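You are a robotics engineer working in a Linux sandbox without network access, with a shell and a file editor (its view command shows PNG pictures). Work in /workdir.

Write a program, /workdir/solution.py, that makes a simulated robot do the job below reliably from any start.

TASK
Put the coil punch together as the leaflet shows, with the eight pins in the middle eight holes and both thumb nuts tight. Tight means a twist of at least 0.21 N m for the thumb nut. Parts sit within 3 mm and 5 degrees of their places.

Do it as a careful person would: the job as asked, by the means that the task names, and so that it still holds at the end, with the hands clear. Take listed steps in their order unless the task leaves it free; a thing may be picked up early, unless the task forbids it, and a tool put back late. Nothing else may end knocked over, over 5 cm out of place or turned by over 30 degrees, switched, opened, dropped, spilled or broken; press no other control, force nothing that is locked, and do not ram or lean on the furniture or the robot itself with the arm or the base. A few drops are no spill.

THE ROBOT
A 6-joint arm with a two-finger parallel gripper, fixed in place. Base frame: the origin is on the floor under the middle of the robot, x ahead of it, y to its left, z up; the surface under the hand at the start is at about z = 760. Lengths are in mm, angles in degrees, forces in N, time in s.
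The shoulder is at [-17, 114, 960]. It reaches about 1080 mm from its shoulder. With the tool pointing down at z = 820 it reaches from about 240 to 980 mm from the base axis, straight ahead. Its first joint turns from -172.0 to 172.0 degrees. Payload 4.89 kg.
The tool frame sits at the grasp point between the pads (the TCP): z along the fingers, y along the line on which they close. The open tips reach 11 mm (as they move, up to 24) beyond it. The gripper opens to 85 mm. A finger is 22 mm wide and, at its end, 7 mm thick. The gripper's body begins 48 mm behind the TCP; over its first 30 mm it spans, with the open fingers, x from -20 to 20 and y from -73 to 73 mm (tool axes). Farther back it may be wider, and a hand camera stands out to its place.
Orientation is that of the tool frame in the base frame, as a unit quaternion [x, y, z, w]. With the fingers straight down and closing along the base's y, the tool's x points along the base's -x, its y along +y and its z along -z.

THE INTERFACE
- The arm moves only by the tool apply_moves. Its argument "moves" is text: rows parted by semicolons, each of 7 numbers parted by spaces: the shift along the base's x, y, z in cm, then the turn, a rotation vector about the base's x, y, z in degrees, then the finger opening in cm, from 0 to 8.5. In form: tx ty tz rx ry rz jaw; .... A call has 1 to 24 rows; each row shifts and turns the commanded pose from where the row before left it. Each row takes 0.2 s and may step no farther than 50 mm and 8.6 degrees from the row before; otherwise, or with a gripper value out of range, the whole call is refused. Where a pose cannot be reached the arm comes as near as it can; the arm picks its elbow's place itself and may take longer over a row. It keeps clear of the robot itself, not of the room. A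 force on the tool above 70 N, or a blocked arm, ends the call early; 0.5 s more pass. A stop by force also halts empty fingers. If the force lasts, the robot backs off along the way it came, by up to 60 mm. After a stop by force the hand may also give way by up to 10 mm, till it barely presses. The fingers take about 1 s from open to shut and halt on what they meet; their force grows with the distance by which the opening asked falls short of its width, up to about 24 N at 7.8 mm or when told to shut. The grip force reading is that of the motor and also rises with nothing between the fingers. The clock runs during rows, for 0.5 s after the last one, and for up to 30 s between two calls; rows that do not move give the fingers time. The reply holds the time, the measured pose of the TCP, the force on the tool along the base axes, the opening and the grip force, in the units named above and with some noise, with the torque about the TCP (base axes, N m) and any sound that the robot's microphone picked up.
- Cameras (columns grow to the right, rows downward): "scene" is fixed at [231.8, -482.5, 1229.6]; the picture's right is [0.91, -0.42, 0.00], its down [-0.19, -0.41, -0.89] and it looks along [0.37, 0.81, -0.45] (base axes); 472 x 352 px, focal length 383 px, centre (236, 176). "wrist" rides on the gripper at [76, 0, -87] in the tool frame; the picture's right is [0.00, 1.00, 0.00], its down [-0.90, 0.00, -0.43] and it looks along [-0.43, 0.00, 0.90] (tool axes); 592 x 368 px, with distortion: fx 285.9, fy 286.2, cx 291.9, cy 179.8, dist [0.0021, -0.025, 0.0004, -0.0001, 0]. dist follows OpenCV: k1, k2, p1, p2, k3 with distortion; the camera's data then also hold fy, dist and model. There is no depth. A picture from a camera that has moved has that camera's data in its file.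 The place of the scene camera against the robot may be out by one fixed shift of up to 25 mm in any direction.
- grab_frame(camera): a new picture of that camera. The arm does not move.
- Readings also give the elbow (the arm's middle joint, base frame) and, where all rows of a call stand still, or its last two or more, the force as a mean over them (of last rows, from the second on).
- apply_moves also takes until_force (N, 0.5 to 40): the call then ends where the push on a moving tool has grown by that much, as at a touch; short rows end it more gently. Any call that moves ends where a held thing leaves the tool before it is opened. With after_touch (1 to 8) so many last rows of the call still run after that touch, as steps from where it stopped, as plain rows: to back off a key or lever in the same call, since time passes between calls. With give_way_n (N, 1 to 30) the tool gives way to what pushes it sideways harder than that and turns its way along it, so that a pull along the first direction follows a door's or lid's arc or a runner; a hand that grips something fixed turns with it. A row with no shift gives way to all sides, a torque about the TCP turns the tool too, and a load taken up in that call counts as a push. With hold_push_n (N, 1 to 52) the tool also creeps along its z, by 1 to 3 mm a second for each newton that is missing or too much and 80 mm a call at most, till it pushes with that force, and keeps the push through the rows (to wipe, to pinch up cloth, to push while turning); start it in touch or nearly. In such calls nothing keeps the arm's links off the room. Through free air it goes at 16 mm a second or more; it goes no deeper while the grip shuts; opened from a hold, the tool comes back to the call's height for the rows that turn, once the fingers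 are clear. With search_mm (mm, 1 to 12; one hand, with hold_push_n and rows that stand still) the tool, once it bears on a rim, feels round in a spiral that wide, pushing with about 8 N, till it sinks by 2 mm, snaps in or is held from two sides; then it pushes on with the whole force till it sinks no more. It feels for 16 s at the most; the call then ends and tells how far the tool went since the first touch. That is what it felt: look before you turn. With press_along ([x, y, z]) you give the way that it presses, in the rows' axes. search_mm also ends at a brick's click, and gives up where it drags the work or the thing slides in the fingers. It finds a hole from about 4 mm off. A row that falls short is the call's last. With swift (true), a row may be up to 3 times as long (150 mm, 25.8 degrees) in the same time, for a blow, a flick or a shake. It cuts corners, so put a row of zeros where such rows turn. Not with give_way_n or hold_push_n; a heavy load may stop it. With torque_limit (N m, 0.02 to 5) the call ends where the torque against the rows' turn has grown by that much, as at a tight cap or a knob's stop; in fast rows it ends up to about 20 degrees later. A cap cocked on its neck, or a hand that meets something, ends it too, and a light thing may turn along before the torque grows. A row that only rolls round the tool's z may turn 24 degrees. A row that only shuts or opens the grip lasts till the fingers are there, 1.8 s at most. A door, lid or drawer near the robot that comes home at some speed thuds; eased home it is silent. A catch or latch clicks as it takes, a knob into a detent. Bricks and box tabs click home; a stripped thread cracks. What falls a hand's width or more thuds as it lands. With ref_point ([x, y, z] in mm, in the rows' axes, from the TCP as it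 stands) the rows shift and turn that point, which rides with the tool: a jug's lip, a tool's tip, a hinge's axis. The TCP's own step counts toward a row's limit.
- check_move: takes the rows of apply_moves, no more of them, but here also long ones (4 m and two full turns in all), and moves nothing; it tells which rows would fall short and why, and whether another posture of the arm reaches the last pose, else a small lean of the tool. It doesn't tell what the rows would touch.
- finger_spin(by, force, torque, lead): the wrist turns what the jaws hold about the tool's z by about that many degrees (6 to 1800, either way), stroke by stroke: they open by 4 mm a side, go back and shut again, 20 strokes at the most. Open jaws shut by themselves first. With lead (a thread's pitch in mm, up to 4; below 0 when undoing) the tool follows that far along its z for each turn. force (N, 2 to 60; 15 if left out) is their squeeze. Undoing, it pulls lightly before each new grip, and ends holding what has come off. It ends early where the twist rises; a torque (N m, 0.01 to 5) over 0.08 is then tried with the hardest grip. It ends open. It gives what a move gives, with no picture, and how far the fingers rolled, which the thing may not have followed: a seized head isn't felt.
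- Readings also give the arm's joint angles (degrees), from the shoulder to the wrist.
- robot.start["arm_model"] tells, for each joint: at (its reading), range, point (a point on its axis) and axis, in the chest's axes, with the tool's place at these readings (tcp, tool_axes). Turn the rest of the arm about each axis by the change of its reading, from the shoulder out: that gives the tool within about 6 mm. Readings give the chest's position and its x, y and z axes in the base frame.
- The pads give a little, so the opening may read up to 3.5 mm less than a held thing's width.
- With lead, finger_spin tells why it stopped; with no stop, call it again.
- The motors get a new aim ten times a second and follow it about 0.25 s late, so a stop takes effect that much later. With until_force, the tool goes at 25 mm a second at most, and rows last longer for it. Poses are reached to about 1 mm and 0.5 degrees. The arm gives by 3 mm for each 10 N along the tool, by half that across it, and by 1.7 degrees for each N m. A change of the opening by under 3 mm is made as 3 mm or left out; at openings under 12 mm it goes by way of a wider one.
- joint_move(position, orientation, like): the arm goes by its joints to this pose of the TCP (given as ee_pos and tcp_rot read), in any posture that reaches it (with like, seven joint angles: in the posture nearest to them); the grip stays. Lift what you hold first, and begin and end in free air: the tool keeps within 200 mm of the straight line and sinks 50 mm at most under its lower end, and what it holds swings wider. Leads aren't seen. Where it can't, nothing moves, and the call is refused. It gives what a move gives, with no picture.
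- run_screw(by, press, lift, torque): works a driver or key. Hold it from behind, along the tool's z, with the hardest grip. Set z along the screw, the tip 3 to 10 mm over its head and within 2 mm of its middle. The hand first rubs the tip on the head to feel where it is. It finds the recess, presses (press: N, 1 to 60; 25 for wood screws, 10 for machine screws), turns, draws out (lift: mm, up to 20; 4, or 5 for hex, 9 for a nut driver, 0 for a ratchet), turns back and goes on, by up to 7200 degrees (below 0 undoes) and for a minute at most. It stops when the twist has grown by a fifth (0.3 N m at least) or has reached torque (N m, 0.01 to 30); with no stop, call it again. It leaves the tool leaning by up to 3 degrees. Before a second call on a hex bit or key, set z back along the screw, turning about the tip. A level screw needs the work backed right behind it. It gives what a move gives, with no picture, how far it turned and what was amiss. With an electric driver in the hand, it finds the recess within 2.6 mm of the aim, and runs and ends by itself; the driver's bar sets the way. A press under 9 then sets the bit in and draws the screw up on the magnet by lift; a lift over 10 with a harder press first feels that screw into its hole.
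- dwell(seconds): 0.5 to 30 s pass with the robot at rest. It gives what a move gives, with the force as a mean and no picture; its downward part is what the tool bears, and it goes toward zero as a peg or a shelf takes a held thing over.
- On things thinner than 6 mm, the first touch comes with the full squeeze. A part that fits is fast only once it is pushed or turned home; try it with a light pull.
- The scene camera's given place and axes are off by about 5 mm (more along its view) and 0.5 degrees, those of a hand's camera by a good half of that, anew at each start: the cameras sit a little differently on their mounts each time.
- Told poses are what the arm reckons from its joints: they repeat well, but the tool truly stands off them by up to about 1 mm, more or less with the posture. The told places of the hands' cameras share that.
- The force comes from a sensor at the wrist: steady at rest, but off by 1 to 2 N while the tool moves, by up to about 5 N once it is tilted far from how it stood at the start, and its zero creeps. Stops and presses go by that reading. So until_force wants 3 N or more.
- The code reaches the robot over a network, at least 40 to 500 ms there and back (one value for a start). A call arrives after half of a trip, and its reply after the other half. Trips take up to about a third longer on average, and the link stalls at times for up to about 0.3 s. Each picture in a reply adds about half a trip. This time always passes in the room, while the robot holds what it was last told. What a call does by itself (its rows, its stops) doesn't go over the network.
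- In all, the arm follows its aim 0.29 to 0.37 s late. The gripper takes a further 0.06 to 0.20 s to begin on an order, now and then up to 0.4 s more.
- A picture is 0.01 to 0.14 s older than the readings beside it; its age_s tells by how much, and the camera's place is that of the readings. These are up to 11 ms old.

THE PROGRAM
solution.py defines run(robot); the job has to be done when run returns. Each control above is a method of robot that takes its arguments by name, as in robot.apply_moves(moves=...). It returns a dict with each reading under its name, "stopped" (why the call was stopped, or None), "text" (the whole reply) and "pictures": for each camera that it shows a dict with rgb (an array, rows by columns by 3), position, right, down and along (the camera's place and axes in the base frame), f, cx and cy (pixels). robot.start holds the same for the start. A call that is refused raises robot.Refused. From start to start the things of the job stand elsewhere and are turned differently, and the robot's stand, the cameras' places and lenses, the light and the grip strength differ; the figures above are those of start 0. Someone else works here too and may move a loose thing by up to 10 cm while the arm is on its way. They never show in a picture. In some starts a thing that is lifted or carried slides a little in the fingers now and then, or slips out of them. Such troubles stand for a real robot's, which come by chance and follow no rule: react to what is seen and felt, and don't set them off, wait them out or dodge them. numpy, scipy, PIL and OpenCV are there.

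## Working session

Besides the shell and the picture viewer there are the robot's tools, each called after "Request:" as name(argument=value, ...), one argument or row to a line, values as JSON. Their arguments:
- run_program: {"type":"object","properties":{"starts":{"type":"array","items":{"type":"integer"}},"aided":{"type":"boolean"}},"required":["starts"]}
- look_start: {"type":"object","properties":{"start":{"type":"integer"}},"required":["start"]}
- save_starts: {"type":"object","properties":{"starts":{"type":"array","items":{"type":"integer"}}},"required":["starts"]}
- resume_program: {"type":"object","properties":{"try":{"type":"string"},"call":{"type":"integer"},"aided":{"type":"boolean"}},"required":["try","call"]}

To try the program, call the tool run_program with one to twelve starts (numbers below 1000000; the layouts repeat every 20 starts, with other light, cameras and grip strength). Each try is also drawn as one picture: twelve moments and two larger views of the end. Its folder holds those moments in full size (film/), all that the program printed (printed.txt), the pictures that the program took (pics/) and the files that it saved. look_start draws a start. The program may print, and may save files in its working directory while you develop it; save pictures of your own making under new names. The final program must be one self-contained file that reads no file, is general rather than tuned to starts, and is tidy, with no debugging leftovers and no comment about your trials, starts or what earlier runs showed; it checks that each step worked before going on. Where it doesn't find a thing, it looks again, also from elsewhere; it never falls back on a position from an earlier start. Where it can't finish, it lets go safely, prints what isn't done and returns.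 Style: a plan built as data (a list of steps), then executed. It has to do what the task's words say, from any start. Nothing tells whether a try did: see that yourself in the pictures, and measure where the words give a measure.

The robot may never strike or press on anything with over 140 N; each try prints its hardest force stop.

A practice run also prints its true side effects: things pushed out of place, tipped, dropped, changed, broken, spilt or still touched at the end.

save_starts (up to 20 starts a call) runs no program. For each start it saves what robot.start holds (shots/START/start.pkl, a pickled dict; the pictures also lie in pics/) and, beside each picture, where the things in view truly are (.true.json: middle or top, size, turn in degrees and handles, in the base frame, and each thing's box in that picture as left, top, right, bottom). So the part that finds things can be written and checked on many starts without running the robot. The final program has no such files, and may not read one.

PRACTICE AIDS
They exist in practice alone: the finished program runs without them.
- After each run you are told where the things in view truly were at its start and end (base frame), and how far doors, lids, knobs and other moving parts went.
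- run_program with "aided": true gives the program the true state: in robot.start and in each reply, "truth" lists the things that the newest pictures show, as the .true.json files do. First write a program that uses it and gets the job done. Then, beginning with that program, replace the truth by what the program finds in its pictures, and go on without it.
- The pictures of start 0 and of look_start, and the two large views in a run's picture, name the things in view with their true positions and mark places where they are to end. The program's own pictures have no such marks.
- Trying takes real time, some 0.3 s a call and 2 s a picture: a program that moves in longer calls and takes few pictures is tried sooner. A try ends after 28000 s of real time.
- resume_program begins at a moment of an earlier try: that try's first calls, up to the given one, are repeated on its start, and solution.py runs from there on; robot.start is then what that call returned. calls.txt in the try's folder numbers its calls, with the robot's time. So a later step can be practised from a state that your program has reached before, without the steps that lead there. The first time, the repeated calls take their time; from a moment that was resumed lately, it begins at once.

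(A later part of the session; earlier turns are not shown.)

```bash
cd /workdir && ls && wc -l src/*.py && cat build.sh res.sh ed.py lg ev dev_log.py dev_chaos.py
```

```text
__pycache__
build.sh
core.py
dev_chaos.py
dev_drop.py
dev_log.py
dev_skip.py
dev_survey.py
dev_x.py
dev_x1.py
dev_x2.py
devlib.py
ed.py
ev
g1.py
g1b.py
g2.py
g3.py
geo.py
geofit.py
layouts.pkl
lg
lib0.py
mont.py
p1.pkl
pics
plan.py
res.sh
runs
sheet.py
shots
show.py
solution.py
src
start0
t1.py
t2.py
t_a.py
t_b.py
t_c.py
t_dbg.py
t_find.py
t_h.py
t_leaf.py
t_post.py
t_room.py
t_s.py
t_s2.py
t_x.py
t_x2.py
t_x3.py
v
   104 src/a_head.py
   294 src/b_shapes.py
   342 src/c_view.py
   126 src/d1_find.py
   154 src/d2_hunt.py
   170 src/e_arm.py
   225 src/f_bench.py
   434 src/g_hand.py
   345 src/h_work.py
  2194 total
#!/bin/sh
cd /workdir; cat src/*.py > core.py; cat core.py $@ > solution.py
#!/bin/sh
# res.sh RUN CALL [last step] [extra tail]
set -e; cd /workdir; echo "raise SystemExit" > solution.py; python - "$@" <<'PY'
import sys,glob,base64
f=glob.glob(f'/workdir/runs/{sys.argv[1]}*/s{int(sys.argv[2]):04d}.pkl')[0]
open('/tmp/res_tail.py','w').write(f"\nresume({base64.b64encode(open(f,'rb').read())!r},{sys.argv[3] if len(sys.argv)>3 else None})\n"); print(f.split('/')[3])
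PY
./build.sh dev_log.py /tmp/res_tail.py $4
def sub(fn,a,b):
    fn='/workdir/src/'+[f for f in __import__('os').listdir('/workdir/src') if f.startswith(fn)][0]
    s=open(fn).read(); assert s.count(a)==1,(fn,a,s.count(a)); open(fn,'w').write(s.replace(a,b))
def cut(fn,a,b,new):
    """replace from a up to (not including) b"""
    fn='/workdir/src/'+[f for f in __import__('os').listdir('/workdir/src') if f.startswith(fn)][0]
    s=open(fn).read(); assert s.count(a)==1,(fn,a,s.count(a)); i=s.index(a); j=s.index(b,i) if b else len(s); open(fn,'w').write(s[:i]+new+s[j:])
#!/bin/sh
grep -v '\] view\|move 0 {} OK' /workdir/runs/$1*/log.txt | sed 's/^[^[]*\[/[/; s/  */ /g; s/\[ /[/g; s/ \]/]/g; s/.until_force.: //' | cut -c1-200
#!/bin/sh
# events of interest in runs
for d in /workdir/runs/$1*/; do echo "## $(basename $d)"; sed 's/^[^[]*\[/[/; s/  */ /g; s/\[ /[/g; s/ \]/]/g; s/.until_force.: //; s/.hold_push_n.: 8, .search_mm.: 2/SEARCH/' $d/log.txt | awk '/\] ==/{s=$3} /TROUBLE|SEARCH|SOUND|check|Error|move (9|14) \{[45]\} STOP/{print "s" s, $0}' | cut -c1-${2:-150} | uniq -f2 | head -${3:-12}; done

import pickle,time,traceback,sys,base64
np.set_printoptions(precision=2,suppress=True,linewidth=200)
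LOG=open('log.txt','w'); VIEWS=[]; NCALL=[0]; FITTER=[None]; TRUTH=[None]
KINDS={k.name:k for k in list(globals().values()) if isinstance(k,Kind)}
def log(*a): print(f'[{NCALL[0]}]',*a,file=LOG,flush=True)
def _wrap(owner,name,after=None,before=None):
    g=globals(); f=getattr(owner,name) if owner else g[name]
    def w(*a,**k):
        if before: before(*a,**k)
        r=f(*a,**k)
        if after: after(r,*a,**k)
        return r
    if owner: setattr(owner,name,w)
    else: g[name]=w
def _state(h):
    b=h.bench
    if not b: return None
    ix=lambda t:[i for i,o in enumerate(b.things) if o is t][0]
    return dict(things=[(t.kind.name,t.pose,[ix(r) for r in t.riders]) for t in b.things],leaf=b.leaflet.pose,bare=b.bare.astype(np.int16),foreign=b.foreign.astype(np.int16),
        mount=h.arm.mount,aim=h.arm.aim,jaw=h.arm.jaw,held=h.held and (ix(h.held),h.hold,(h.grip.tool,h.grip.width,h.grip.opening,h.grip.cost)),call=NCALL[0])
def _restore(h,d):
    h.bench=b=Bench(leaflet_thing(d['leaf'])); b.things=[Thing(KINDS[k],T) for k,T,_ in d['things']]
    for t,(_,_,r) in zip(b.things,d['things']): t.riders=[b.things[i] for i in r]
    b.bare,b.foreign=d['bare'].astype(float),d['foreign'].astype(float); h.arm.mount,h.arm.aim,h.arm.jaw=d['mount'],d['aim'],d['jaw']; NCALL[0]=d['call']
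    if d['held']: h.held,h.hold,h.grip=b.things[d['held'][0]],d['held'][1],Grip(*d['held'][2])
def _v(v,*a):
    v.n=len(VIEWS); VIEWS.append(0); log('view',v.n)
    h=FITTER[0]
    pickle.dump(dict(v=(v.rgb.astype(np.uint8),v.pose,v.tool,v.opening),load=v.load and (v.load.kind.name,v.load.pose),things=[(t.kind.name,t.pose) for t in h.bench.things] if h.bench else [],leaf=h.bench and h.bench.leaflet.pose,truth=TRUTH[0]),open(f'v{v.n:03d}.pkl','wb'))
_wrap(Hand,'view',_v)
def _init(r,s,*a):
    FITTER[0]=s
    if STATE: _restore(s,STATE)
_wrap(Hand,'__init__',_init)
def _f(r,s,poses,jaw=None,rest=0,**o):
    if o or not r or not poses: log('  move',len(poses),o,'OK' if r else 'STOP '+str(s.reply['stopped']).replace('the force on the tool changed by as much as was asked','F').replace('stopped in ','').split(';')[0][:70],'z %.1f'%(s.pose[2,3]-TABLE),'F',s.force.round(1),'M',s.torque,'w',s.opening)
_wrap(Arm,'follow',_f)
_wrap(Arm,'settle',lambda r,s,goal,point=(0,0,0),*a,**k:log('  settle',(apply(goal,point)-apply(s.pose,point)).ravel(),rotvec(goal@inv(s.pose))))
def _r(r,views,kind,T,spread,others=(),pivot=SAME,prior=None):
    if sys._getframe(3).f_code.co_name not in('find','<listcomp>','calibrate','hunt','fit_freely'):
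        log('  fit',sys._getframe(2).f_code.co_name,kind.name,[getattr(v,'n',0) for v in views],'d',six_of(inv(T@pivot)@r.pose@pivot),'at',r.pose[:3,3].round(1),round(yaw_of(r.pose),2),'sup %.2f/%d'%(r.support,r.count))
_wrap(None,'refine',_r)
_wrap(None,'calibrate',lambda r,*a:log('calib',r[0][:3,3],six_of(inv(a[2])@r[0]),r[1][:3,3],round(yaw_of(r[1]),2)))
_wrap(None,'find_leaflet',lambda r,*a:log('leaflet',r[0][:2,3],round(yaw_of(r[0])),round(r[1],2)))
def _h(r,views,kind,known,middle,half,height):
    log('HUNT',kind.name,[v.n for v in views],'|'.join('%s t%.0f y%.0f %.2f/%d'%(((f.pose@kind.middle)[:3,3]).round(),tilt_of(f.pose),yaw_of(f.pose),f.support,f.count) for f in r[:3]))
    pickle.dump(([v.n for v in views],kind.name,[(t.kind.name,t.pose) for t in known if t.kind.name!='leaflet'],middle,half,height),open(f'h{views[0].n:03d}.pkl','wb'))
_wrap(None,'hunt',_h)
_wrap(Hand,'take',before=lambda s,t,g:log('take',t.kind.name,'w',g.width,'tilt %.0f tool tilt %.0f'%(tilt_of(t.pose),180-tilt_of(t.pose@g.tool))))
_wrap(Hand,'set_down',before=lambda s,p:log('set_down',p[:3,3].round(),'tilt %.0f tool tilt %.0f'%(tilt_of(p),180-tilt_of(p@inv(s.hold)))))
_wrap(Trouble,'__init__',before=lambda s,m,*a:log('TROUBLE',m))
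class _Robot:
    def __init__(s,r): 
        s.r=r; s.start=dict(r.start); s.Refused=r.Refused
        if STATE: s.start['pictures']={'wrist':dict(right=[1,0,0],down=[0,1,0],along=[0,0,1],position=[0,0,0])}
    def __getattr__(s,n):
        def f(**k):
            NCALL[0]+=1; r=getattr(s.r,n)(**k); t=r.get('text','')
            if n=='grab_frame': TRUTH[0]=r.get('truth')
            if n=='check_move' and 'every row is in reach' not in t: log('check',t[:200])
            if n=='finger_spin': log('spin',k,{a:b for a,b in r.items() if a not in('text','pictures','tcp_rot','elbow','joint angles','chest position','chest axes','time_s','finger_force')})
            for w in ('thud','click','crack'):
                if w in t: log('SOUND',w)
            return r
        return f
for _i,_s in enumerate(PLAN):
    def _mk(a,i):
        def w(f,s):
            log('== ',i,s.name,'t=%.0f cpu=%.0f'%(f.arm.reply['time_s'],time.process_time()))
            pickle.dump((i,_state(f)),open(f's{NCALL[0]:04d}.pkl','wb'))
            try: return a(f,s)
            except Trouble: raise
            except Exception: log('Error',traceback.format_exc()); raise
        return w
    _s.action=_mk(_s.action,_i)
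_rec=Fitter.recover
def _recover(f,s):
    try: return _rec(f,s)
    except Trouble: raise
    except Exception: log('Error',traceback.format_exc()); raise
Fitter.recover=_recover
_run=run; STATE=None
def resume(blob,last=None):
    global STATE
    i,STATE=pickle.loads(base64.b64decode(blob)); PLAN[:]=PLAN[i:last]
def run(robot):
    try: _run(_Robot(robot))
    except Exception: log(traceback.format_exc()); print('CRASH',traceback.format_exc()[-300:])
    if FITTER[0]: pickle.dump((len(PLAN),_state(FITTER[0])),open(f's{NCALL[0]:04d}.pkl','wb'))
    log('END')

# forced slips: CHAOS maps kind name -> how many times
_rng=np.random.default_rng(); _left={}
def _chaos_follow(arm,poses,jaw=None,rest=0,**o):
    h=FITTER[0]; who=sys._getframe(1).f_code.co_name
    if h.held and not o and who=='travel' and len(poses)>4 and _left.get(h.held.kind.name,0)>0 and h.grip in GRIPS.get(h.held.kind,[])+MOVING_GRIPS[TRAY]:
        _left[h.held.kind.name]-=1
        n=int(_rng.integers(0,min(len(poses),20)+1)); some=(poses+[poses[-1]]*4)[:n+3]
        rows=arm.rows(some).split('; '); w=arm.opening
        rows=[r if i<n else ' '.join(r.split()[:6]+['%.2f'%(min(85,w+10)/10)]) for i,r in enumerate(rows)]
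        arm.read(arm.robot.apply_moves(moves='; '.join(rows))); arm.aim=arm.pose
        _follow0(arm,[],jaw=0,rest=3); log('DROP',h.held.kind.name,n,len(poses),arm.pose[:3,3]); return False
    return _follow0(arm,poses,jaw,rest,**o)
_follow0=Arm.follow; Arm.follow=_chaos_follow
```

```bash
cd /workdir && cat src/a_head.py src/b_shapes.py src/c_view.py
```

```text
"""Assembles the coil punch in the order of its leaflet.

Lengths are in mm and angles in degrees. A pose is a 4 x 4 matrix; the frame of a part lies in the
middle of its underside. Parts are found by their colours in pictures of the hand camera and then
measured by fitting their edges, on the table, in the fingers and in their places.
"""
from contextlib import suppress
from copy import copy
from dataclasses import dataclass, field
from functools import cached_property, lru_cache
from itertools import product

import cv2
import numpy as np
from numpy.linalg import inv
from scipy import ndimage
from scipy.spatial import cKDTree
from scipy.spatial.transform import Rotation

TABLE = 760.0


class Trouble(Exception):
    """A step went wrong; it may be tried again."""


# ---------------------------------------------------------------- poses

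def pose(x=0.0, y=0.0, z=0.0, yaw=0.0):
    c, s = np.cos(np.radians(yaw)), np.sin(np.radians(yaw))
    return np.array([[c, -s, 0, x], [s, c, 0, y], [0, 0, 1, z], [0, 0, 0, 1]], float)


def motion(six):
    """The pose for a shift and a rotation vector."""
    T = np.eye(4)
    T[:3, :3] = cv2.Rodrigues(np.radians(np.asarray(six[3:], float)))[0]
    T[:3, 3] = six[:3]
    return T


def turn(x=0.0, y=0.0, z=0.0):
    return motion([0, 0, 0, x, y, z])


def rotvec(R):
    return Rotation.from_matrix(R[:3, :3]).as_rotvec(degrees=True)


def six_of(T):
    return np.r_[T[:3, 3], rotvec(T)]


def apply(T, points):
    return np.asarray(points) @ T[:3, :3].T + T[:3, 3]


def nudged(T, step, pivot):
    """The pose after a small motion about a pivot that is given in its own frame."""
    return T @ pivot @ motion(step) @ inv(pivot)


def shifted(T, shift):
    out = T.copy()
    out[:3, 3] += shift
    return out


def raised(T, height):
    return shifted(T, [0, 0, height])


def yaw_of(T):
    return np.degrees(np.arctan2(-T[0, 1], T[1, 1]))


def tilt_of(T):
    return np.degrees(np.arccos(np.clip(T[2, 2], -1, 1)))


def wrap(angle):
    return (angle + 180) % 360 - 180


def apart(A, B):
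    return float(np.hypot(*(A[:2, 3] - B[:2, 3])))


def angle_between(A, B):
    return float(np.linalg.norm(rotvec(inv(A) @ B)))


def span(reach, step):
    n = int(np.ceil(reach / step - 1e-9))
    return np.arange(-n, n + 1) * step


def grid(*axes):
    return np.stack(np.meshgrid(*axes, indexing="ij"), -1).reshape(-1, len(axes))


SAME, DOWN = np.eye(4), turn(y=180)


# ---------------------------------------------------------------- shapes

class Box:
    def __init__(self, x, y, z):
        self.lo, self.hi = np.array([x, y, z], float).T

    def cuts(self, eye, rays, grow):
        """Which of the stretches from the eye to eye + ray pass through the solid."""
        with np.errstate(divide="ignore", invalid="ignore"):
            a, b = (self.lo - grow - eye) / rays, (self.hi + grow - eye) / rays
        enter, leave = np.minimum(a, b).max(-1), np.maximum(a, b).min(-1)
        return (enter < leave) & (enter < 1) & (leave > 0)

    def holds(self, points, grow):
        return ((points > self.lo - grow) & (points < self.hi + grow)).all(-1)

    def skin(self, step):
        counts = np.ceil((self.hi - self.lo) / step).astype(int) + 1
        points = grid(*[np.linspace(a, b, n) for a, b, n in zip(self.lo, self.hi, counts)])
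        return points[((points == self.lo) | (points == self.hi)).any(1)]


class Rod:
    """An upright cylinder."""

    def __init__(self, x, y, radius, z):
        self.xy, self.radius, self.z = np.array([x, y], float), radius, np.array(z, float)

    def cuts(self, eye, rays, grow):
        off = eye[:2] - self.xy
        a, b = (rays[..., :2] ** 2).sum(-1) + 1e-9, rays[..., :2] @ off
        root = np.sqrt(np.maximum(b * b - a * (off @ off - (self.radius + grow) ** 2), 0))
        with np.errstate(divide="ignore", invalid="ignore"):
            low, high = ((h - eye[2]) / rays[..., 2] for h in self.z + [-grow, grow])
        enter = np.maximum((-b - root) / a, np.minimum(low, high))
        leave = np.minimum((-b + root) / a, np.maximum(low, high))
        return (enter < leave) & (enter < 1) & (leave > 0)

    def holds(self, points, grow):
        return ((np.linalg.norm(points[:, :2] - self.xy, axis=1) < self.radius + grow)
                & (abs(points[:, 2] - self.z.mean()) < np.ptp(self.z) / 2 + grow))

    def skin(self, step):
        count = int(2 * np.pi * self.radius / step) + 4
        levels = np.linspace(*self.z, int(np.ceil(np.ptp(self.z) / step)) + 1)
        return np.vstack([circle(*self.xy, z, self.radius, count)[:, :3] for z in levels])

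    def flanks(self, eye):
        """The two lines of the outline, as seen from the eye."""
        off = eye[:2] - self.xy
        half = np.arccos(min(1.0, self.radius / max(np.hypot(*off), 1e-6)))
        angles = np.arctan2(off[1], off[0]) + np.array([half, -half])
        feet = self.xy + self.radius * np.c_[np.cos(angles), np.sin(angles)]
        step = max(1.5, np.ptp(self.z) / 14)
        return np.vstack([line([*p, self.z[0]], [*p, self.z[1]], step) for p in feet])


def hidden(T, solids, eye, points, grow):
    """Which points are hidden from the eye by solids at a pose."""
    back = inv(T)
    eye = apply(back, eye)
    rays = apply(back, points) - eye
    return np.any([solid.cuts(eye, rays, grow) for solid in solids], axis=0)


def under(T, solids, xy, grow=0.0):
    """Which points of the plane have solids at a pose over them."""
    return hidden(T, solids, T[:3, 3] + (0.01, 0.01, 1e6), np.insert(xy, 2, T[2, 3] - 200, axis=-1), grow)


# Edges are tables of samples: point, direction, and whether the left side is known to be the darker.

def line(a, b, step=6.0):
    a, b = np.array(a, float), np.array(b, float)
    length = np.linalg.norm(b - a)
    n = max(3, int(length / step))
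    share = (np.arange(n)[:, None] + 0.5) / n
    return np.c_[a + share * (b - a), np.tile((b - a) / length, (n, 1)), np.zeros(n)]


def circle(x, y, z, radius, n=16, hole=False):
    a = (np.arange(n) + 0.5) * 2 * np.pi / n
    c, s = np.cos(a), np.sin(a)
    return np.c_[x + radius * c, y + radius * s, np.full(n, z), -s, c, 0 * a, np.full(n, float(hole))]


def rectangle(x, y, z, step=6.0):
    corners = [(x[0], y[0], z), (x[1], y[0], z), (x[1], y[1], z), (x[0], y[1], z)]
    return np.vstack([line(corners[i - 1], corners[i], step) for i in range(4)])


def uprights(x, y, z):
    return np.vstack([line([a, b, z[0]], [a, b, z[1]], 4) for a in x for b in y])


def both(half):
    return (-half, half)


@dataclass(eq=False)
class Kind:
    """What a sort of thing looks like."""
    name: str
    solids: list
    edges: list = field(default_factory=list)
    rounds: list = field(default_factory=list)      # cylinders whose outline can be seen
    colour: str = "white"
    level: float = 0.0                              # height at which its colour is sought
    bare: list = field(default_factory=list)        # patches on it without that colour
    glints: list = field(default_factory=list)      # patches on it that look like a steel pin
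    yaws: tuple = (0,)                              # headings to try, as arguments of arange
    rests: tuple = (0,)                             # heights above the table at which it may lie

    @cached_property
    def samples(self):
        return np.vstack(self.edges)

    @cached_property
    def skin(self):
        return np.vstack([solid.skin(5.0) for solid in self.solids])

    @cached_property
    def footprint(self):
        return np.unique(np.round(self.skin * [1, 1, 0] / 8) * 8, axis=0)

    @cached_property
    def radius(self):
        return float(np.hypot(*self.skin[:, :2].T).max())

    @cached_property
    def middle(self):
        return pose(z=self.skin[:, 2].max() / 2)

    @property
    def is_round(self):
        return len(self.yaws) == 1

    @property
    def is_long(self):
        return self.radius > 100

    def seen_from(self, eye):
        return np.vstack([self.samples] + [rod.flanks(eye) for rod in self.rounds])

    def tipped(self, angle):
        """Its pose when it rests on the origin, with its top turned toward x by that angle."""
        T = turn(y=angle) @ inv(self.middle)
        return raised(T, -apply(T, np.vstack([solid.skin(1.0) for solid in self.solids]))[:, 2].min())


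@dataclass(eq=False)
class Thing:
    kind: Kind
    pose: np.ndarray
    riders: list = field(default_factory=list)      # things that sit in or on it

    def move_to(self, T):
        for rider in self.riders:
            rider.move_to(T @ inv(self.pose) @ rider.pose)
        self.pose = T

    def riders_at(self, T):
        return [Thing(rider.kind, T @ inv(self.pose) @ rider.pose) for rider in self.riders]

    @property
    def skin(self):
        return apply(self.pose, self.kind.skin)

    @property
    def middle(self):
        return self.pose @ self.kind.middle

    def covers(self, xy, grow=0.0):
        near = np.linalg.norm(xy - self.pose[:2, 3], axis=-1) < self.kind.radius + 2 * grow + 60
        near[near] = under(self.pose, self.kind.solids, xy[near], grow)
        return near

    def is_at(self, T, distance, angle):
        return np.linalg.norm((self.pose - T)[:3, 3]) < distance and angle_between(self.pose, T) < angle


# ---------------------------------------------------------------- the parts

DECK, ROW, SHOULDER, POST_TOP = 40.0, 25.0, 107.0, 125.0
POSTS = (-98.0, 98.0)
HOLES = (np.arange(12) - 5.5) * 12.7
DOWEL_X, DOWELS = -62.5, (-48.0, -16.0)
NESTS = [(x, y) for x in (-45, -15, 15, 45) for y in (-18, 18)]

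BASE = Kind(
    "punch base",
    [Box(both(125), both(65), (0, DECK))]
    + [Rod(x, ROW, 4, (DECK, POST_TOP)) for x in POSTS]
    + [Rod(x, ROW, 14, (DECK, DECK + 3)) for x in POSTS]
    + [Rod(DOWEL_X, y, 3, (DECK, DECK + 14)) for y in DOWELS],
    [rectangle(both(85), (-64.6, 47.5), DECK), rectangle(both(124.7), both(64.7), DECK - 1, 12)]
    + [circle(x, ROW, DECK, 3.25, 8, hole=True) for x in HOLES]
    + [circle(x, ROW, DECK + 2.9, 14, 20) for x in POSTS]
    + [circle(x, ROW, POST_TOP, 3, 8) for x in POSTS],
    rounds=[Rod(x, ROW, 4, (DECK + 6, POST_TOP - 3)) for x in POSTS],
    colour="blue", level=DECK - 6, bare=[Box(both(85), (-80, 47), (0, DECK))], yaws=(0, 360, 5),
    glints=[Box(both(62), (-65, -46), (DECK - 1, DECK))] + [Rod(x, ROW, 4, (DECK, POST_TOP)) for x in POSTS])

STUD = Kind(
    "threaded end of the post", [Rod(0, 0, 4, (0, 17)), Rod(0, 0, 3, (17, 18))],
    [circle(0, 0, 18, 3.05, 20)], rounds=[Rod(0, 0, 4, (2, 16))])

TRAY = Kind(
    "chip tray",
    [Box(both(74), both(56), (0, 3)), Box(both(74), (-56, -54), (0, 20)), Box(both(74), (54, 56), (0, 20)),
     Box((-74, -72), both(56), (0, 20)), Box((72, 74), both(56), (0, 20)), Box(both(6), (-85, -57), (0, 29))],
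    [rectangle(both(74.1), both(56.3), 19.8, 4), rectangle(both(73.8), both(56.1), 0.5, 8),
     rectangle(both(70.3), both(52.7), 5.1, 8), rectangle(both(6.1), (-84.7, -57), 28.8, 2.5)],
    colour="red", level=12, yaws=(0, 360, 5))

STOP = Kind(
    "paper stop", [Box(both(10), both(28), (0, 20))],
    [rectangle(both(9.9), both(27.9), 20, 3), rectangle(both(10), both(28), 0, 5), uprights(both(10), both(28), (0, 20))]
    + [circle(0, y, 20, 3.45, 14, hole=True) for y in both(16)]
    + [circle(0, y, 0, 3.45, 14, hole=True) * [1, 1, 1, -1, -1, 1, 1] for y in both(16)],
    colour="yellow", level=12, yaws=(0, 180, 7.5))


def plate(name, thickness, bore, **looks):
    """A perforated plate; one mark of its row is blank, which tells its ends apart."""
    return Kind(
        name, [Box(both(115), both(17), (0, thickness))],
        [rectangle(both(115), both(17), thickness), rectangle(both(115), both(17), 0, 12)]
        + [circle(x, 0, thickness, bore, 10, hole=True) for x in np.delete(HOLES, 8)]
        + [circle(x, 0, thickness, 4.35, 16, hole=True) for x in POSTS],
        yaws=(0, 180, 2.5), rests=(14, 0), **looks)


STRIPPER = plate("stripper plate", 6, 3.65, colour="hole", level=6)
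CARRIER = plate("pin carrier", 12, 3.12, colour="yellow", level=7)

BAR = Kind(
    "pressure bar", [Box(both(115), both(14), (11, 21))] + [Rod(x, 0, 11, (0, 11)) for x in POSTS],
    [rectangle(both(114.8), both(13.8), 21, 4), rectangle(both(114.8), both(13.8), 11, 8)]
    + [circle(x, 0, 21, 4.55, 24, hole=True) for x in POSTS],
    colour="dark", level=16, yaws=(0, 180, 2.5), rests=(14, 0))

SPRING = Kind(
    "die spring", [Rod(0, 0, 8.5, (0, 25))],
    [circle(0, 0, 23.6, 5.9, 12, hole=True), circle(0, 0, 23.6, 8.4, 20), circle(0, 0, 0.6, 8.5, 40)],
    rounds=[Rod(0, 0, 8.5, (2, 23))], colour="green", level=13)

NUT = Kind(
    "thumb nut", [Rod(0, 0, 14.7, (4.7, 15)), Rod(0, 0, 8.5, (0, 4.7))],
    [circle(0, 0, 15, 4.2, 20, hole=True), circle(0, 0, 15, 14.6, 32), circle(0, 0, 4.7, 14.6, 20),
     circle(0, 0, 0, 8.5, 16), circle(0, 0, 0, 4.2, 16)],
    colour="yellow", level=8)

PIN = Kind(
    "punch pin", [Rod(0, 0, 3, (0, 41)), Rod(0, 0, 5.5, (41, 51))],
    [circle(0, 0, 50.9, 5.2, 20), circle(0, 0, 41, 5.35, 20), circle(0, 0, 0.5, 2.6, 16)],
    rounds=[Rod(0, 0, 3.1, (2, 40)), Rod(0, 0, 5.45, (41, 51))], colour="steel", level=46)

BLOCK = Kind(
    "pin block", [Box(both(62), both(34), (0, 28))],
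    [rectangle(both(61.9), both(33.9), 27.9, 4), rectangle(both(62), both(34), 0, 8),
     uprights(both(62), both(34), (0, 28))],
    colour="brown", level=16, yaws=(0, 180, 5))


def fingertip(opening):
    """How far the tips reach beyond the tool's origin."""
    return 24.3 - 57.15 + np.sqrt(57.15 ** 2 - (opening / 2 - 5.7) ** 2)


def hand(opening):
    """The gripper with its camera, in the tool's frame."""
    tip, side = fingertip(opening), opening / 2
    solids = [Box(both(20), both(73), (-85, -48)), Rod(0, 0, 40, (-300, -75)),
              Box((-56, 110), both(20), (-120, -78))]
    for half, inner, outer, low, high in ((11, 0, 7, 0, 38), (11, 7, 14, 6, 36), (13, 4, 22, 33, 46),
                                          (20, 0, 34, 44, 58), (20, -6, 46, 58, 75)):
        for sign in both(1):
            y = sorted(sign * np.minimum([side + inner, side + outer], [60, 73]))
            solids.append(Box(both(half), y, (tip - high, tip - low)))
    return solids


@lru_cache(maxsize=None)
def hand_skin(opening):
    return np.vstack([solid.skin(6.0) for solid in hand(opening)])


# The leaflet: x to its right, y up the sheet. Its drawings are (x, y, half width, half height).
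SHEET_SIZE, SHEET_LEAN = (420, 303), 30.0
DRAWINGS = [(-152, 220, 36, 18), (-55, 212, 34, 18), (50, 212, 42, 22), (151, 215, 34, 18),
            (-152, 125, 34, 16), (-52, 128, 34, 20), (50, 120, 40, 20), (151, 126, 30, 22),
            (-152, 38, 28, 18), (-28, 55, 42, 26), (125, 55, 53, 28), (-115, 287, 82, 9)]

# ---------------------------------------------------------------- pictures

def told_pose(picture):
    T = np.eye(4)
    axes = np.array([picture["right"], picture["down"], picture["along"]], float).T
    T[:3, :3] = Rotation.from_matrix(axes).as_matrix()
    T[:3, 3] = picture["position"]
< truncated lines 406-464 >
...pening)[3:])]
        covers += [(thing.pose, thing.kind.solids) for thing in (self.load, *things) if thing]
        for T, solids in covers:
            seen[seen] = ~hidden(T, solids, self.eye, points[seen], slack)
        return seen

    def silhouette(self, T, solids, grow):
        """The pixels on and next to solids at a pose."""
        height, width = self.rgb.shape[:2]
        rays = self.rays(grid(np.arange(0.5, height, 2), np.arange(0.5, width, 2))[:, ::-1])
        mask = hidden(T, solids, self.eye, self.eye + 1500 * rays, grow)
        return np.kron(mask.reshape(height // 2, -1), np.ones((2, 2), bool))

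    @cached_property
    def fingers(self):
        return self.silhouette(self.tool, hand(self.opening)[3:], 4)

    @cached_property
    def balanced(self):
        """The picture with the cloth on the table made white."""
        pixels = self.rgb[::4, ::4].reshape(-1, 3) + 1
        bright, pale = pixels.max(1), pixels.min(1) / pixels.max(1)
        cloth = (pale > 0.75) & (bright < 250) & (bright > 0.6 * np.percentile(bright, 90))
        white = np.median(pixels[cloth], 0) if cloth.sum() > 100 else np.full(3, np.percentile(bright, 90))
        return cv2.GaussianBlur(self.rgb, (0, 0), 0.6) / white.astype(np.float32)

    @cached_property
    def colours(self):
        """For each colour, how well every pixel has it, from 0 to 1."""
        hue, saturation, value = cv2.split(cv2.cvtColor(self.balanced, cv2.COLOR_RGB2HSV))
        vivid = ramp(saturation, 0.22, 0.4) * ramp(value * saturation, 0.04, 0.09)

        def near(middle, half):
            return vivid * ramp(abs(wrap(hue - middle)), half + 3, half - 3)

        around = cv2.morphologyEx(value, cv2.MORPH_CLOSE, np.ones((41, 41), np.uint8)) + 0.02
        close_by = cv2.morphologyEx(value, cv2.MORPH_CLOSE, np.ones((15, 15), np.uint8)) + 0.02
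        size = int(17 * self.focal[0] / (self.eye[2] - TABLE - 20)) | 1
        beside = cv2.morphologyEx(value, cv2.MORPH_OPEN, cv2.getStructuringElement(cv2.MORPH_ELLIPSE, (size, size)))
        return {"red": near(0, 14), "brown": near(25, 10), "yellow": near(52, 16), "green": near(130, 35),
                "blue": near(205, 22), "vivid": vivid * ramp(saturation, 0.35, 0.45),
                "dark": ramp(value / around, 0.75, 0.45) * (1 - vivid),
                "hole": ramp(value / close_by, 0.85, 0.55) * ramp(close_by, 0.4, 0.55),
                "steel": ramp(value - beside, 0.04, 0.16) * ramp(saturation, 0.3, 0.15) * ramp(value, 0.4, 0.6),
                "white": ramp(value, 0.45, 0.6) * ramp(saturation, 0.25, 0.15), "black": ramp(value, 0.35, 0.25)}

    @cached_property
    def slopes(self):
        """Per pixel, relative to brightness: the colour's structure tensor and the grey's gradient."""
        smooth = cv2.GaussianBlur(self.rgb, (0, 0), 0.9)
        scale = 8 * (smooth.mean(2, keepdims=True) + 25)
        dx, dy = cv2.Sobel(smooth, -1, 1, 0) / scale, cv2.Sobel(smooth, -1, 0, 1) / scale
        return np.dstack([(dx * dx).mean(2), (dx * dy).mean(2), (dy * dy).mean(2), dx.mean(2), dy.mean(2)])


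# ---------------------------------------------------------------- fitting edges

@dataclass
class Fit:
    pose: np.ndarray
    support: float      # share of the visible edge samples that lie on an edge of the picture
    count: int          # visible samples

    def good(self, support=0.5, count=20):
        return self.support >= support and self.count >= count


class Outline:
    """The edge samples of a kind at a pose that a view shows, with their normals in the picture."""

    def __init__(self, view, kind, T, others=()):
        edges = kind.seen_from(apply(inv(T), view.eye))
        world = apply(T, edges[:, :3])
        keep = view.shows(world, others) & ~hidden(T, kind.solids, view.eye, world, -0.7)
        edges, world = edges[keep], world[keep]
        self.view, self.points, self.hole = view, edges[:, :3], edges[:, 6] > 0
        self.uv = view.project(world)
        along = view.project(world + 0.1 * edges[:, 3:6] @ T[:3, :3].T) - self.uv
        self.along = along / (np.linalg.norm(along, axis=1, keepdims=True) + 1e-9)
        self.normal = self.along[:, ::-1] * [-1, 1]

    def jacobian(self, T, pivot):
        """Pixels per step of the part's six freedoms."""
        steps = [self.view.project(apply(nudged(T, step, pivot), self.points)) for step in 0.05 * np.eye(6)]
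        return (np.stack(steps, -1) - self.uv[..., None]) / 0.05

    def response(self, uv):
        """How much of an edge of the right direction each sample meets at these pixels, from 0 to 1."""
        rows, columns = np.moveaxis(self.view.pixel(uv), -1, 0)
        xx, xy, yy, gx, gy = np.moveaxis(self.view.slopes[rows, columns], -1, 0)
        nx, ny = self.normal.T.astype(np.float32)
        across = np.maximum(xx * nx * nx + 2 * xy * nx * ny + yy * ny * ny, 0)
        strength = np.where(self.hole, gx * nx + gy * ny, np.sqrt(across))
        strength = np.maximum(strength - 0.7 * np.sqrt(np.maximum(xx + yy - across, 0)), 0)
        return strength / (strength + 0.05)

    def match(self, reach):
        """Seeks the edge along each normal. Gives the offsets in pixels and where there is one."""
        offsets = span(reach + 1.5, 0.25)
        uv = self.uv[:, None] + self.normal[:, None] * offsets[:, None]
        profile = np.mean([sample(self.view.rgb, uv + side * self.along[:, None], cv2.INTER_CUBIC)
                           for side in (-0.7, 0, 0.7)], axis=0)
        slope = 4 * ndimage.gaussian_filter1d(profile, 2, axis=1, order=1)
        slope = np.where(self.hole[:, None], slope.mean(2), np.sqrt((slope ** 2).mean(2)))
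        a, b, c = slope[:, :-2], slope[:, 1:-1], slope[:, 2:]
        peaks = (b > a) & (b >= c) & (b > 1.5 + 0.015 * profile.mean((1, 2))[:, None])
        peaks &= abs(offsets[1:-1]) <= reach
        best = (peaks * np.sqrt(abs(b)) * np.exp(-(offsets[1:-1] / reach) ** 2)).argmax(1)
        a, b, c, found = (table[np.arange(len(best)), best] for table in (a, b, c, peaks))
        return offsets[best + 1] + 0.125 * (a - c) / np.minimum(a - 2 * b + c, -1e-6), found


def outlines(views, kind, T, others=()):
    every = (Outline(view, kind, T, others) for view in views)
    return [outline for outline in every if len(outline.uv) >= 4]


def sweep(views, kind, T, ranges, others=(), pivot=SAME):
    """Tries all poses within the ranges of the six freedoms, and gives the one that meets most edges."""
    seen = outlines(views, kind, T, others)
    if not seen:
        return T
    jacobians = [outline.jacobian(T, pivot) for outline in seen]
    gain = np.percentile(np.linalg.norm(np.vstack(jacobians), axis=1), 80, axis=0)
    step = np.minimum(1.5 / np.maximum(gain, 1e-3), 3.0)
    while np.prod(2 * np.ceil(np.asarray(ranges) / step) + 1) > 12000:
        step *= 1.1
    trials = grid(*map(span, ranges, step)).astype(np.float32)
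    score = 0
    for outline, J in zip(seen, jacobians):
        flat, uv = J.reshape(-1, 6).T.astype(np.float32), outline.uv.astype(np.float32)
        score += np.concatenate([outline.response(uv + (some @ flat).reshape(len(some), -1, 2)).sum(1)
                                 for some in np.array_split(trials, len(trials) // 500 + 1)])
    far = (trials / np.maximum(ranges, 1e-3)) ** 2
    return nudged(T, trials[np.argmax(score * (1 - 0.04 * far.sum(1)))], pivot)


def robust_step(J, miss, at, spread, scale):
    """The step that best explains the misses; `at` is the way come so far from the prior."""
    prior = np.diag(1 / np.maximum(spread, 1e-4) ** 2)
    step = np.zeros(len(at))
    for _ in range(5):
        weight = 1 / (1 + ((miss - J @ step) / scale) ** 2) ** 2 / 0.5 ** 2
        step = np.linalg.solve(J.T @ (J * weight[:, None]) + prior, J.T @ (miss * weight) - prior @ at)
    return step


def refine(views, kind, T, spread, others=(), pivot=SAME, prior=None):
    """Fits the pose to the edges nearby; `spread` is how far each freedom may be from the prior."""
    prior = T if prior is None else prior
    for reach in (3.0, 2.5, 1.5, 1.5):
        seen = outlines(views, kind, T, others)
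        if not seen:
            return Fit(T, 0.0, 0)
        miss, found = map(np.concatenate, zip(*[outline.match(reach) for outline in seen]))
        J = np.vstack([np.einsum("nc,nck->nk", o.normal, o.jacobian(T, pivot)) for o in seen])
        at = six_of(inv(prior @ pivot) @ T @ pivot)
        step = robust_step(J[found], miss[found], at, np.asarray(spread, float), reach / 2)
        T = nudged(T, step, pivot)
    return Fit(T, float(np.mean(found & (abs(miss - J @ step) < 0.7))), len(miss))


def trace_pin(views, T, spread, others=()):
    """Fits a fallen pin by its gleam, as its outline fades into its shadow. Freedoms: x, y, z, tilt, heading."""
    along, across = np.arange(-5, 58, 2.0) / 51, span(7.5, 1.25)
    gleam = ramp(abs(across) - np.where(along > 0.8, 3.8, 1.8)[:, None], 0.8, -0.8) * (abs(along - 0.5) < 0.5)[:, None]
    rows = [view.shows(apply(T, np.outer(along, (0, 0, 51))), others, -0.5) for view in views]
    usable = [(view, seen) for view, seen in zip(views, rows) if seen.mean() > 0.4]
    if not usable:
        return Fit(T, 0.0, 0)
    best = np.r_[(T @ PIN.middle)[:3, 3], tilt_of(T), np.degrees(np.arctan2(T[1, 2], T[0, 2]))]
    dice = np.random.default_rng(0)
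    for scale in 0.7 ** np.arange(10):
        trials = best + np.vstack([np.zeros(5), dice.normal(size=(150, 5))]) * spread * scale
        middle, (tilt, heading) = trials[:, :3], np.radians(trials[:, 3:].T)
        half = 25.5 * np.c_[np.sin(tilt) * np.cos(heading), np.sin(tilt) * np.sin(heading), np.cos(tilt)]
        scores = []
        for view, seen in usable:
            side = np.cross(half, middle - view.eye)
            side /= np.linalg.norm(side, axis=1, keepdims=True)
            tip, head, edge = (view.project(p)[:, None, None] for p in (middle - half, middle + half, middle + half + side))
            uv = tip + (head - tip) * along[seen, None, None] + (edge - head) * across[:, None]
            light = sample(view.colours["steel"], uv.reshape(len(trials), -1, 2))
            wanted = gleam[seen].ravel() - gleam[seen].mean()
            scores.append(light @ wanted / len(wanted) / wanted.std() / np.hypot(light.std(1), 0.08))
        score = np.average(scores, 0, [seen.sum() for _, seen in usable])
        best = trials[score.argmax()]
    found = pose(*best[:3], best[4]) @ turn(y=best[3]) @ inv(PIN.middle)
    return Fit(found, float(score.max()), 2 * sum(seen.sum() for _, seen in usable))


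def level_pivot(kind, T):
    """The middle of a thing at a pose, with level axes, in the thing's frame."""
    return inv(T) @ pose(*(T @ kind.middle)[:3, 3])


def measure(views, kind, T, reach, swing=0.0, others=(), lift=0.4):
    """Measures a thing that may have shifted by `reach` mm and swung by `swing` degrees from a pose."""
    if kind is PIN and tilt_of(T) > 20:
        return trace_pin(views, T, (reach / 2, reach / 2, 0, 0, swing), others)
    swing = 0.0 if kind.is_round and abs(T[2, 2]) > 0.99 else swing
    T = sweep(views, kind, T, (reach, reach, 0, 0, 0, swing), others, level_pivot(kind, T))
    return refine(views, kind, T, (3, 3, lift, 0, 0, 3 if swing else 0), others, level_pivot(kind, T))


def calibrate(views, T, mount):
    """Fits the camera's mount along with the base's pose. Gives both."""
    spread = np.array([5, 5, 0, 0, 0, 3, 4, 4, 4, 0.6, 0.6, 0.6])
    alone = [refine([view], BASE, sweep([view], BASE, T, (13, 13, 0, 0, 0, 2)), (5, 5, 5, 1, 1, 3))
             for view in views]
    usable = [(view, fit.pose) for view, fit in zip(views, alone) if fit.good(0.55, 120)]
    if len(usable) < 3:
        raise Trouble("the base is not seen well enough to calibrate the camera")
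    spots = [Outline(view, BASE, found) for view, found in usable]

    def pixels(change):
        for view in views:
            view.pose = view.tool @ mount @ motion(change[6:])
        return np.concatenate([o.view.project(apply(T @ motion(change[:6]), o.points)).ravel() for o in spots])

    seen, change = np.concatenate([o.uv.ravel() for o in spots]), np.zeros(12)
    for scale in (30, 5, 1, 0.5):
        now = pixels(change)
        J = np.stack([pixels(change + step) - now for step in 0.01 * np.eye(12)], 1) / 0.01
        change = change + robust_step(J, seen - now, change, spread, scale)
    if np.median(abs(seen - pixels(change))) > 0.6:
        raise Trouble("the views of the base do not agree")
    return mount @ motion(change[6:]), T @ motion(change[:6])


# ---------------------------------------------------------------- the leaflet

def sheet_points(step, margin=0.0):
    """Points of the leaflet on its sheet, and in the frame of its foot on the table."""
    width, height = SHEET_SIZE
    flat = grid(span(width / 2 + margin - step, step), np.arange(step / 2, height + margin, step))
    lean = np.radians(SHEET_LEAN)
    return flat, np.c_[flat[:, 0], flat[:, 1] * np.sin(lean), flat[:, 1] * np.cos(lean)]


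def find_leaflet(views, middle, reach, step, swing, count):
    """Correlates the layout of the drawings with the pictures. Gives the best pose and its score."""
    flat, points = sheet_points(count)
    ink = np.any([(abs(flat - box[:2]) < box[2:]).all(1) for box in DRAWINGS], axis=0).astype(np.float32)
    shifts = grid(span(reach[0], step), span(reach[1], step), [0])
    best = (middle, -1.0)
    lights = [cv2.GaussianBlur(np.minimum(view.balanced.min(2), 1), (0, 0), 2.5) for view in views]
    for angle in span(swing, step / 3):
        T = middle @ pose(yaw=angle)
        world = apply(T, points)
        total = np.zeros((len(shifts), len(points)), np.float32)
        weight = np.zeros_like(total)
        for view, light in zip(views, lights):
            uv = view.project(world + shifts[:, None])
            seen = view.inside(uv) & ~view.fingers[tuple(np.moveaxis(view.pixel(uv), -1, 0))]
            total += seen * sample(light, uv)
            weight += seen
        seen = weight > 0
        n = np.maximum(seen.sum(1, keepdims=True), 1)
        light = total / np.maximum(weight, 1)
        light, dark = seen * (light - light.sum(1, keepdims=True) / n), seen * (ink - (seen @ ink)[:, None] / n)
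        score = -(light * dark).sum(1) / np.sqrt((light ** 2).sum(1) * (dark ** 2).sum(1) + 1e-6)
        score *= np.sqrt(seen.mean(1))
        if score.max() > best[1]:
            best = (shifted(T, shifts[score.argmax()]), float(score.max()))
    return best


def leaflet_thing(T):
    """The leaflet as an obstacle: the sheet, and the room of its stand behind it."""
    width, height = SHEET_SIZE
    lean = np.radians(SHEET_LEAN)
    levels = np.linspace(0, height, 21)
    stairs = [Box(both(width / 2), (a * np.sin(lean), b * np.sin(lean) + 8), (a * np.cos(lean), b * np.cos(lean)))
              for a, b in zip(levels, levels[1:])]
    return Thing(Kind("leaflet", stairs + [Box(both(width / 2), (0, 190), (0, 3))], colour="print"), T)
```

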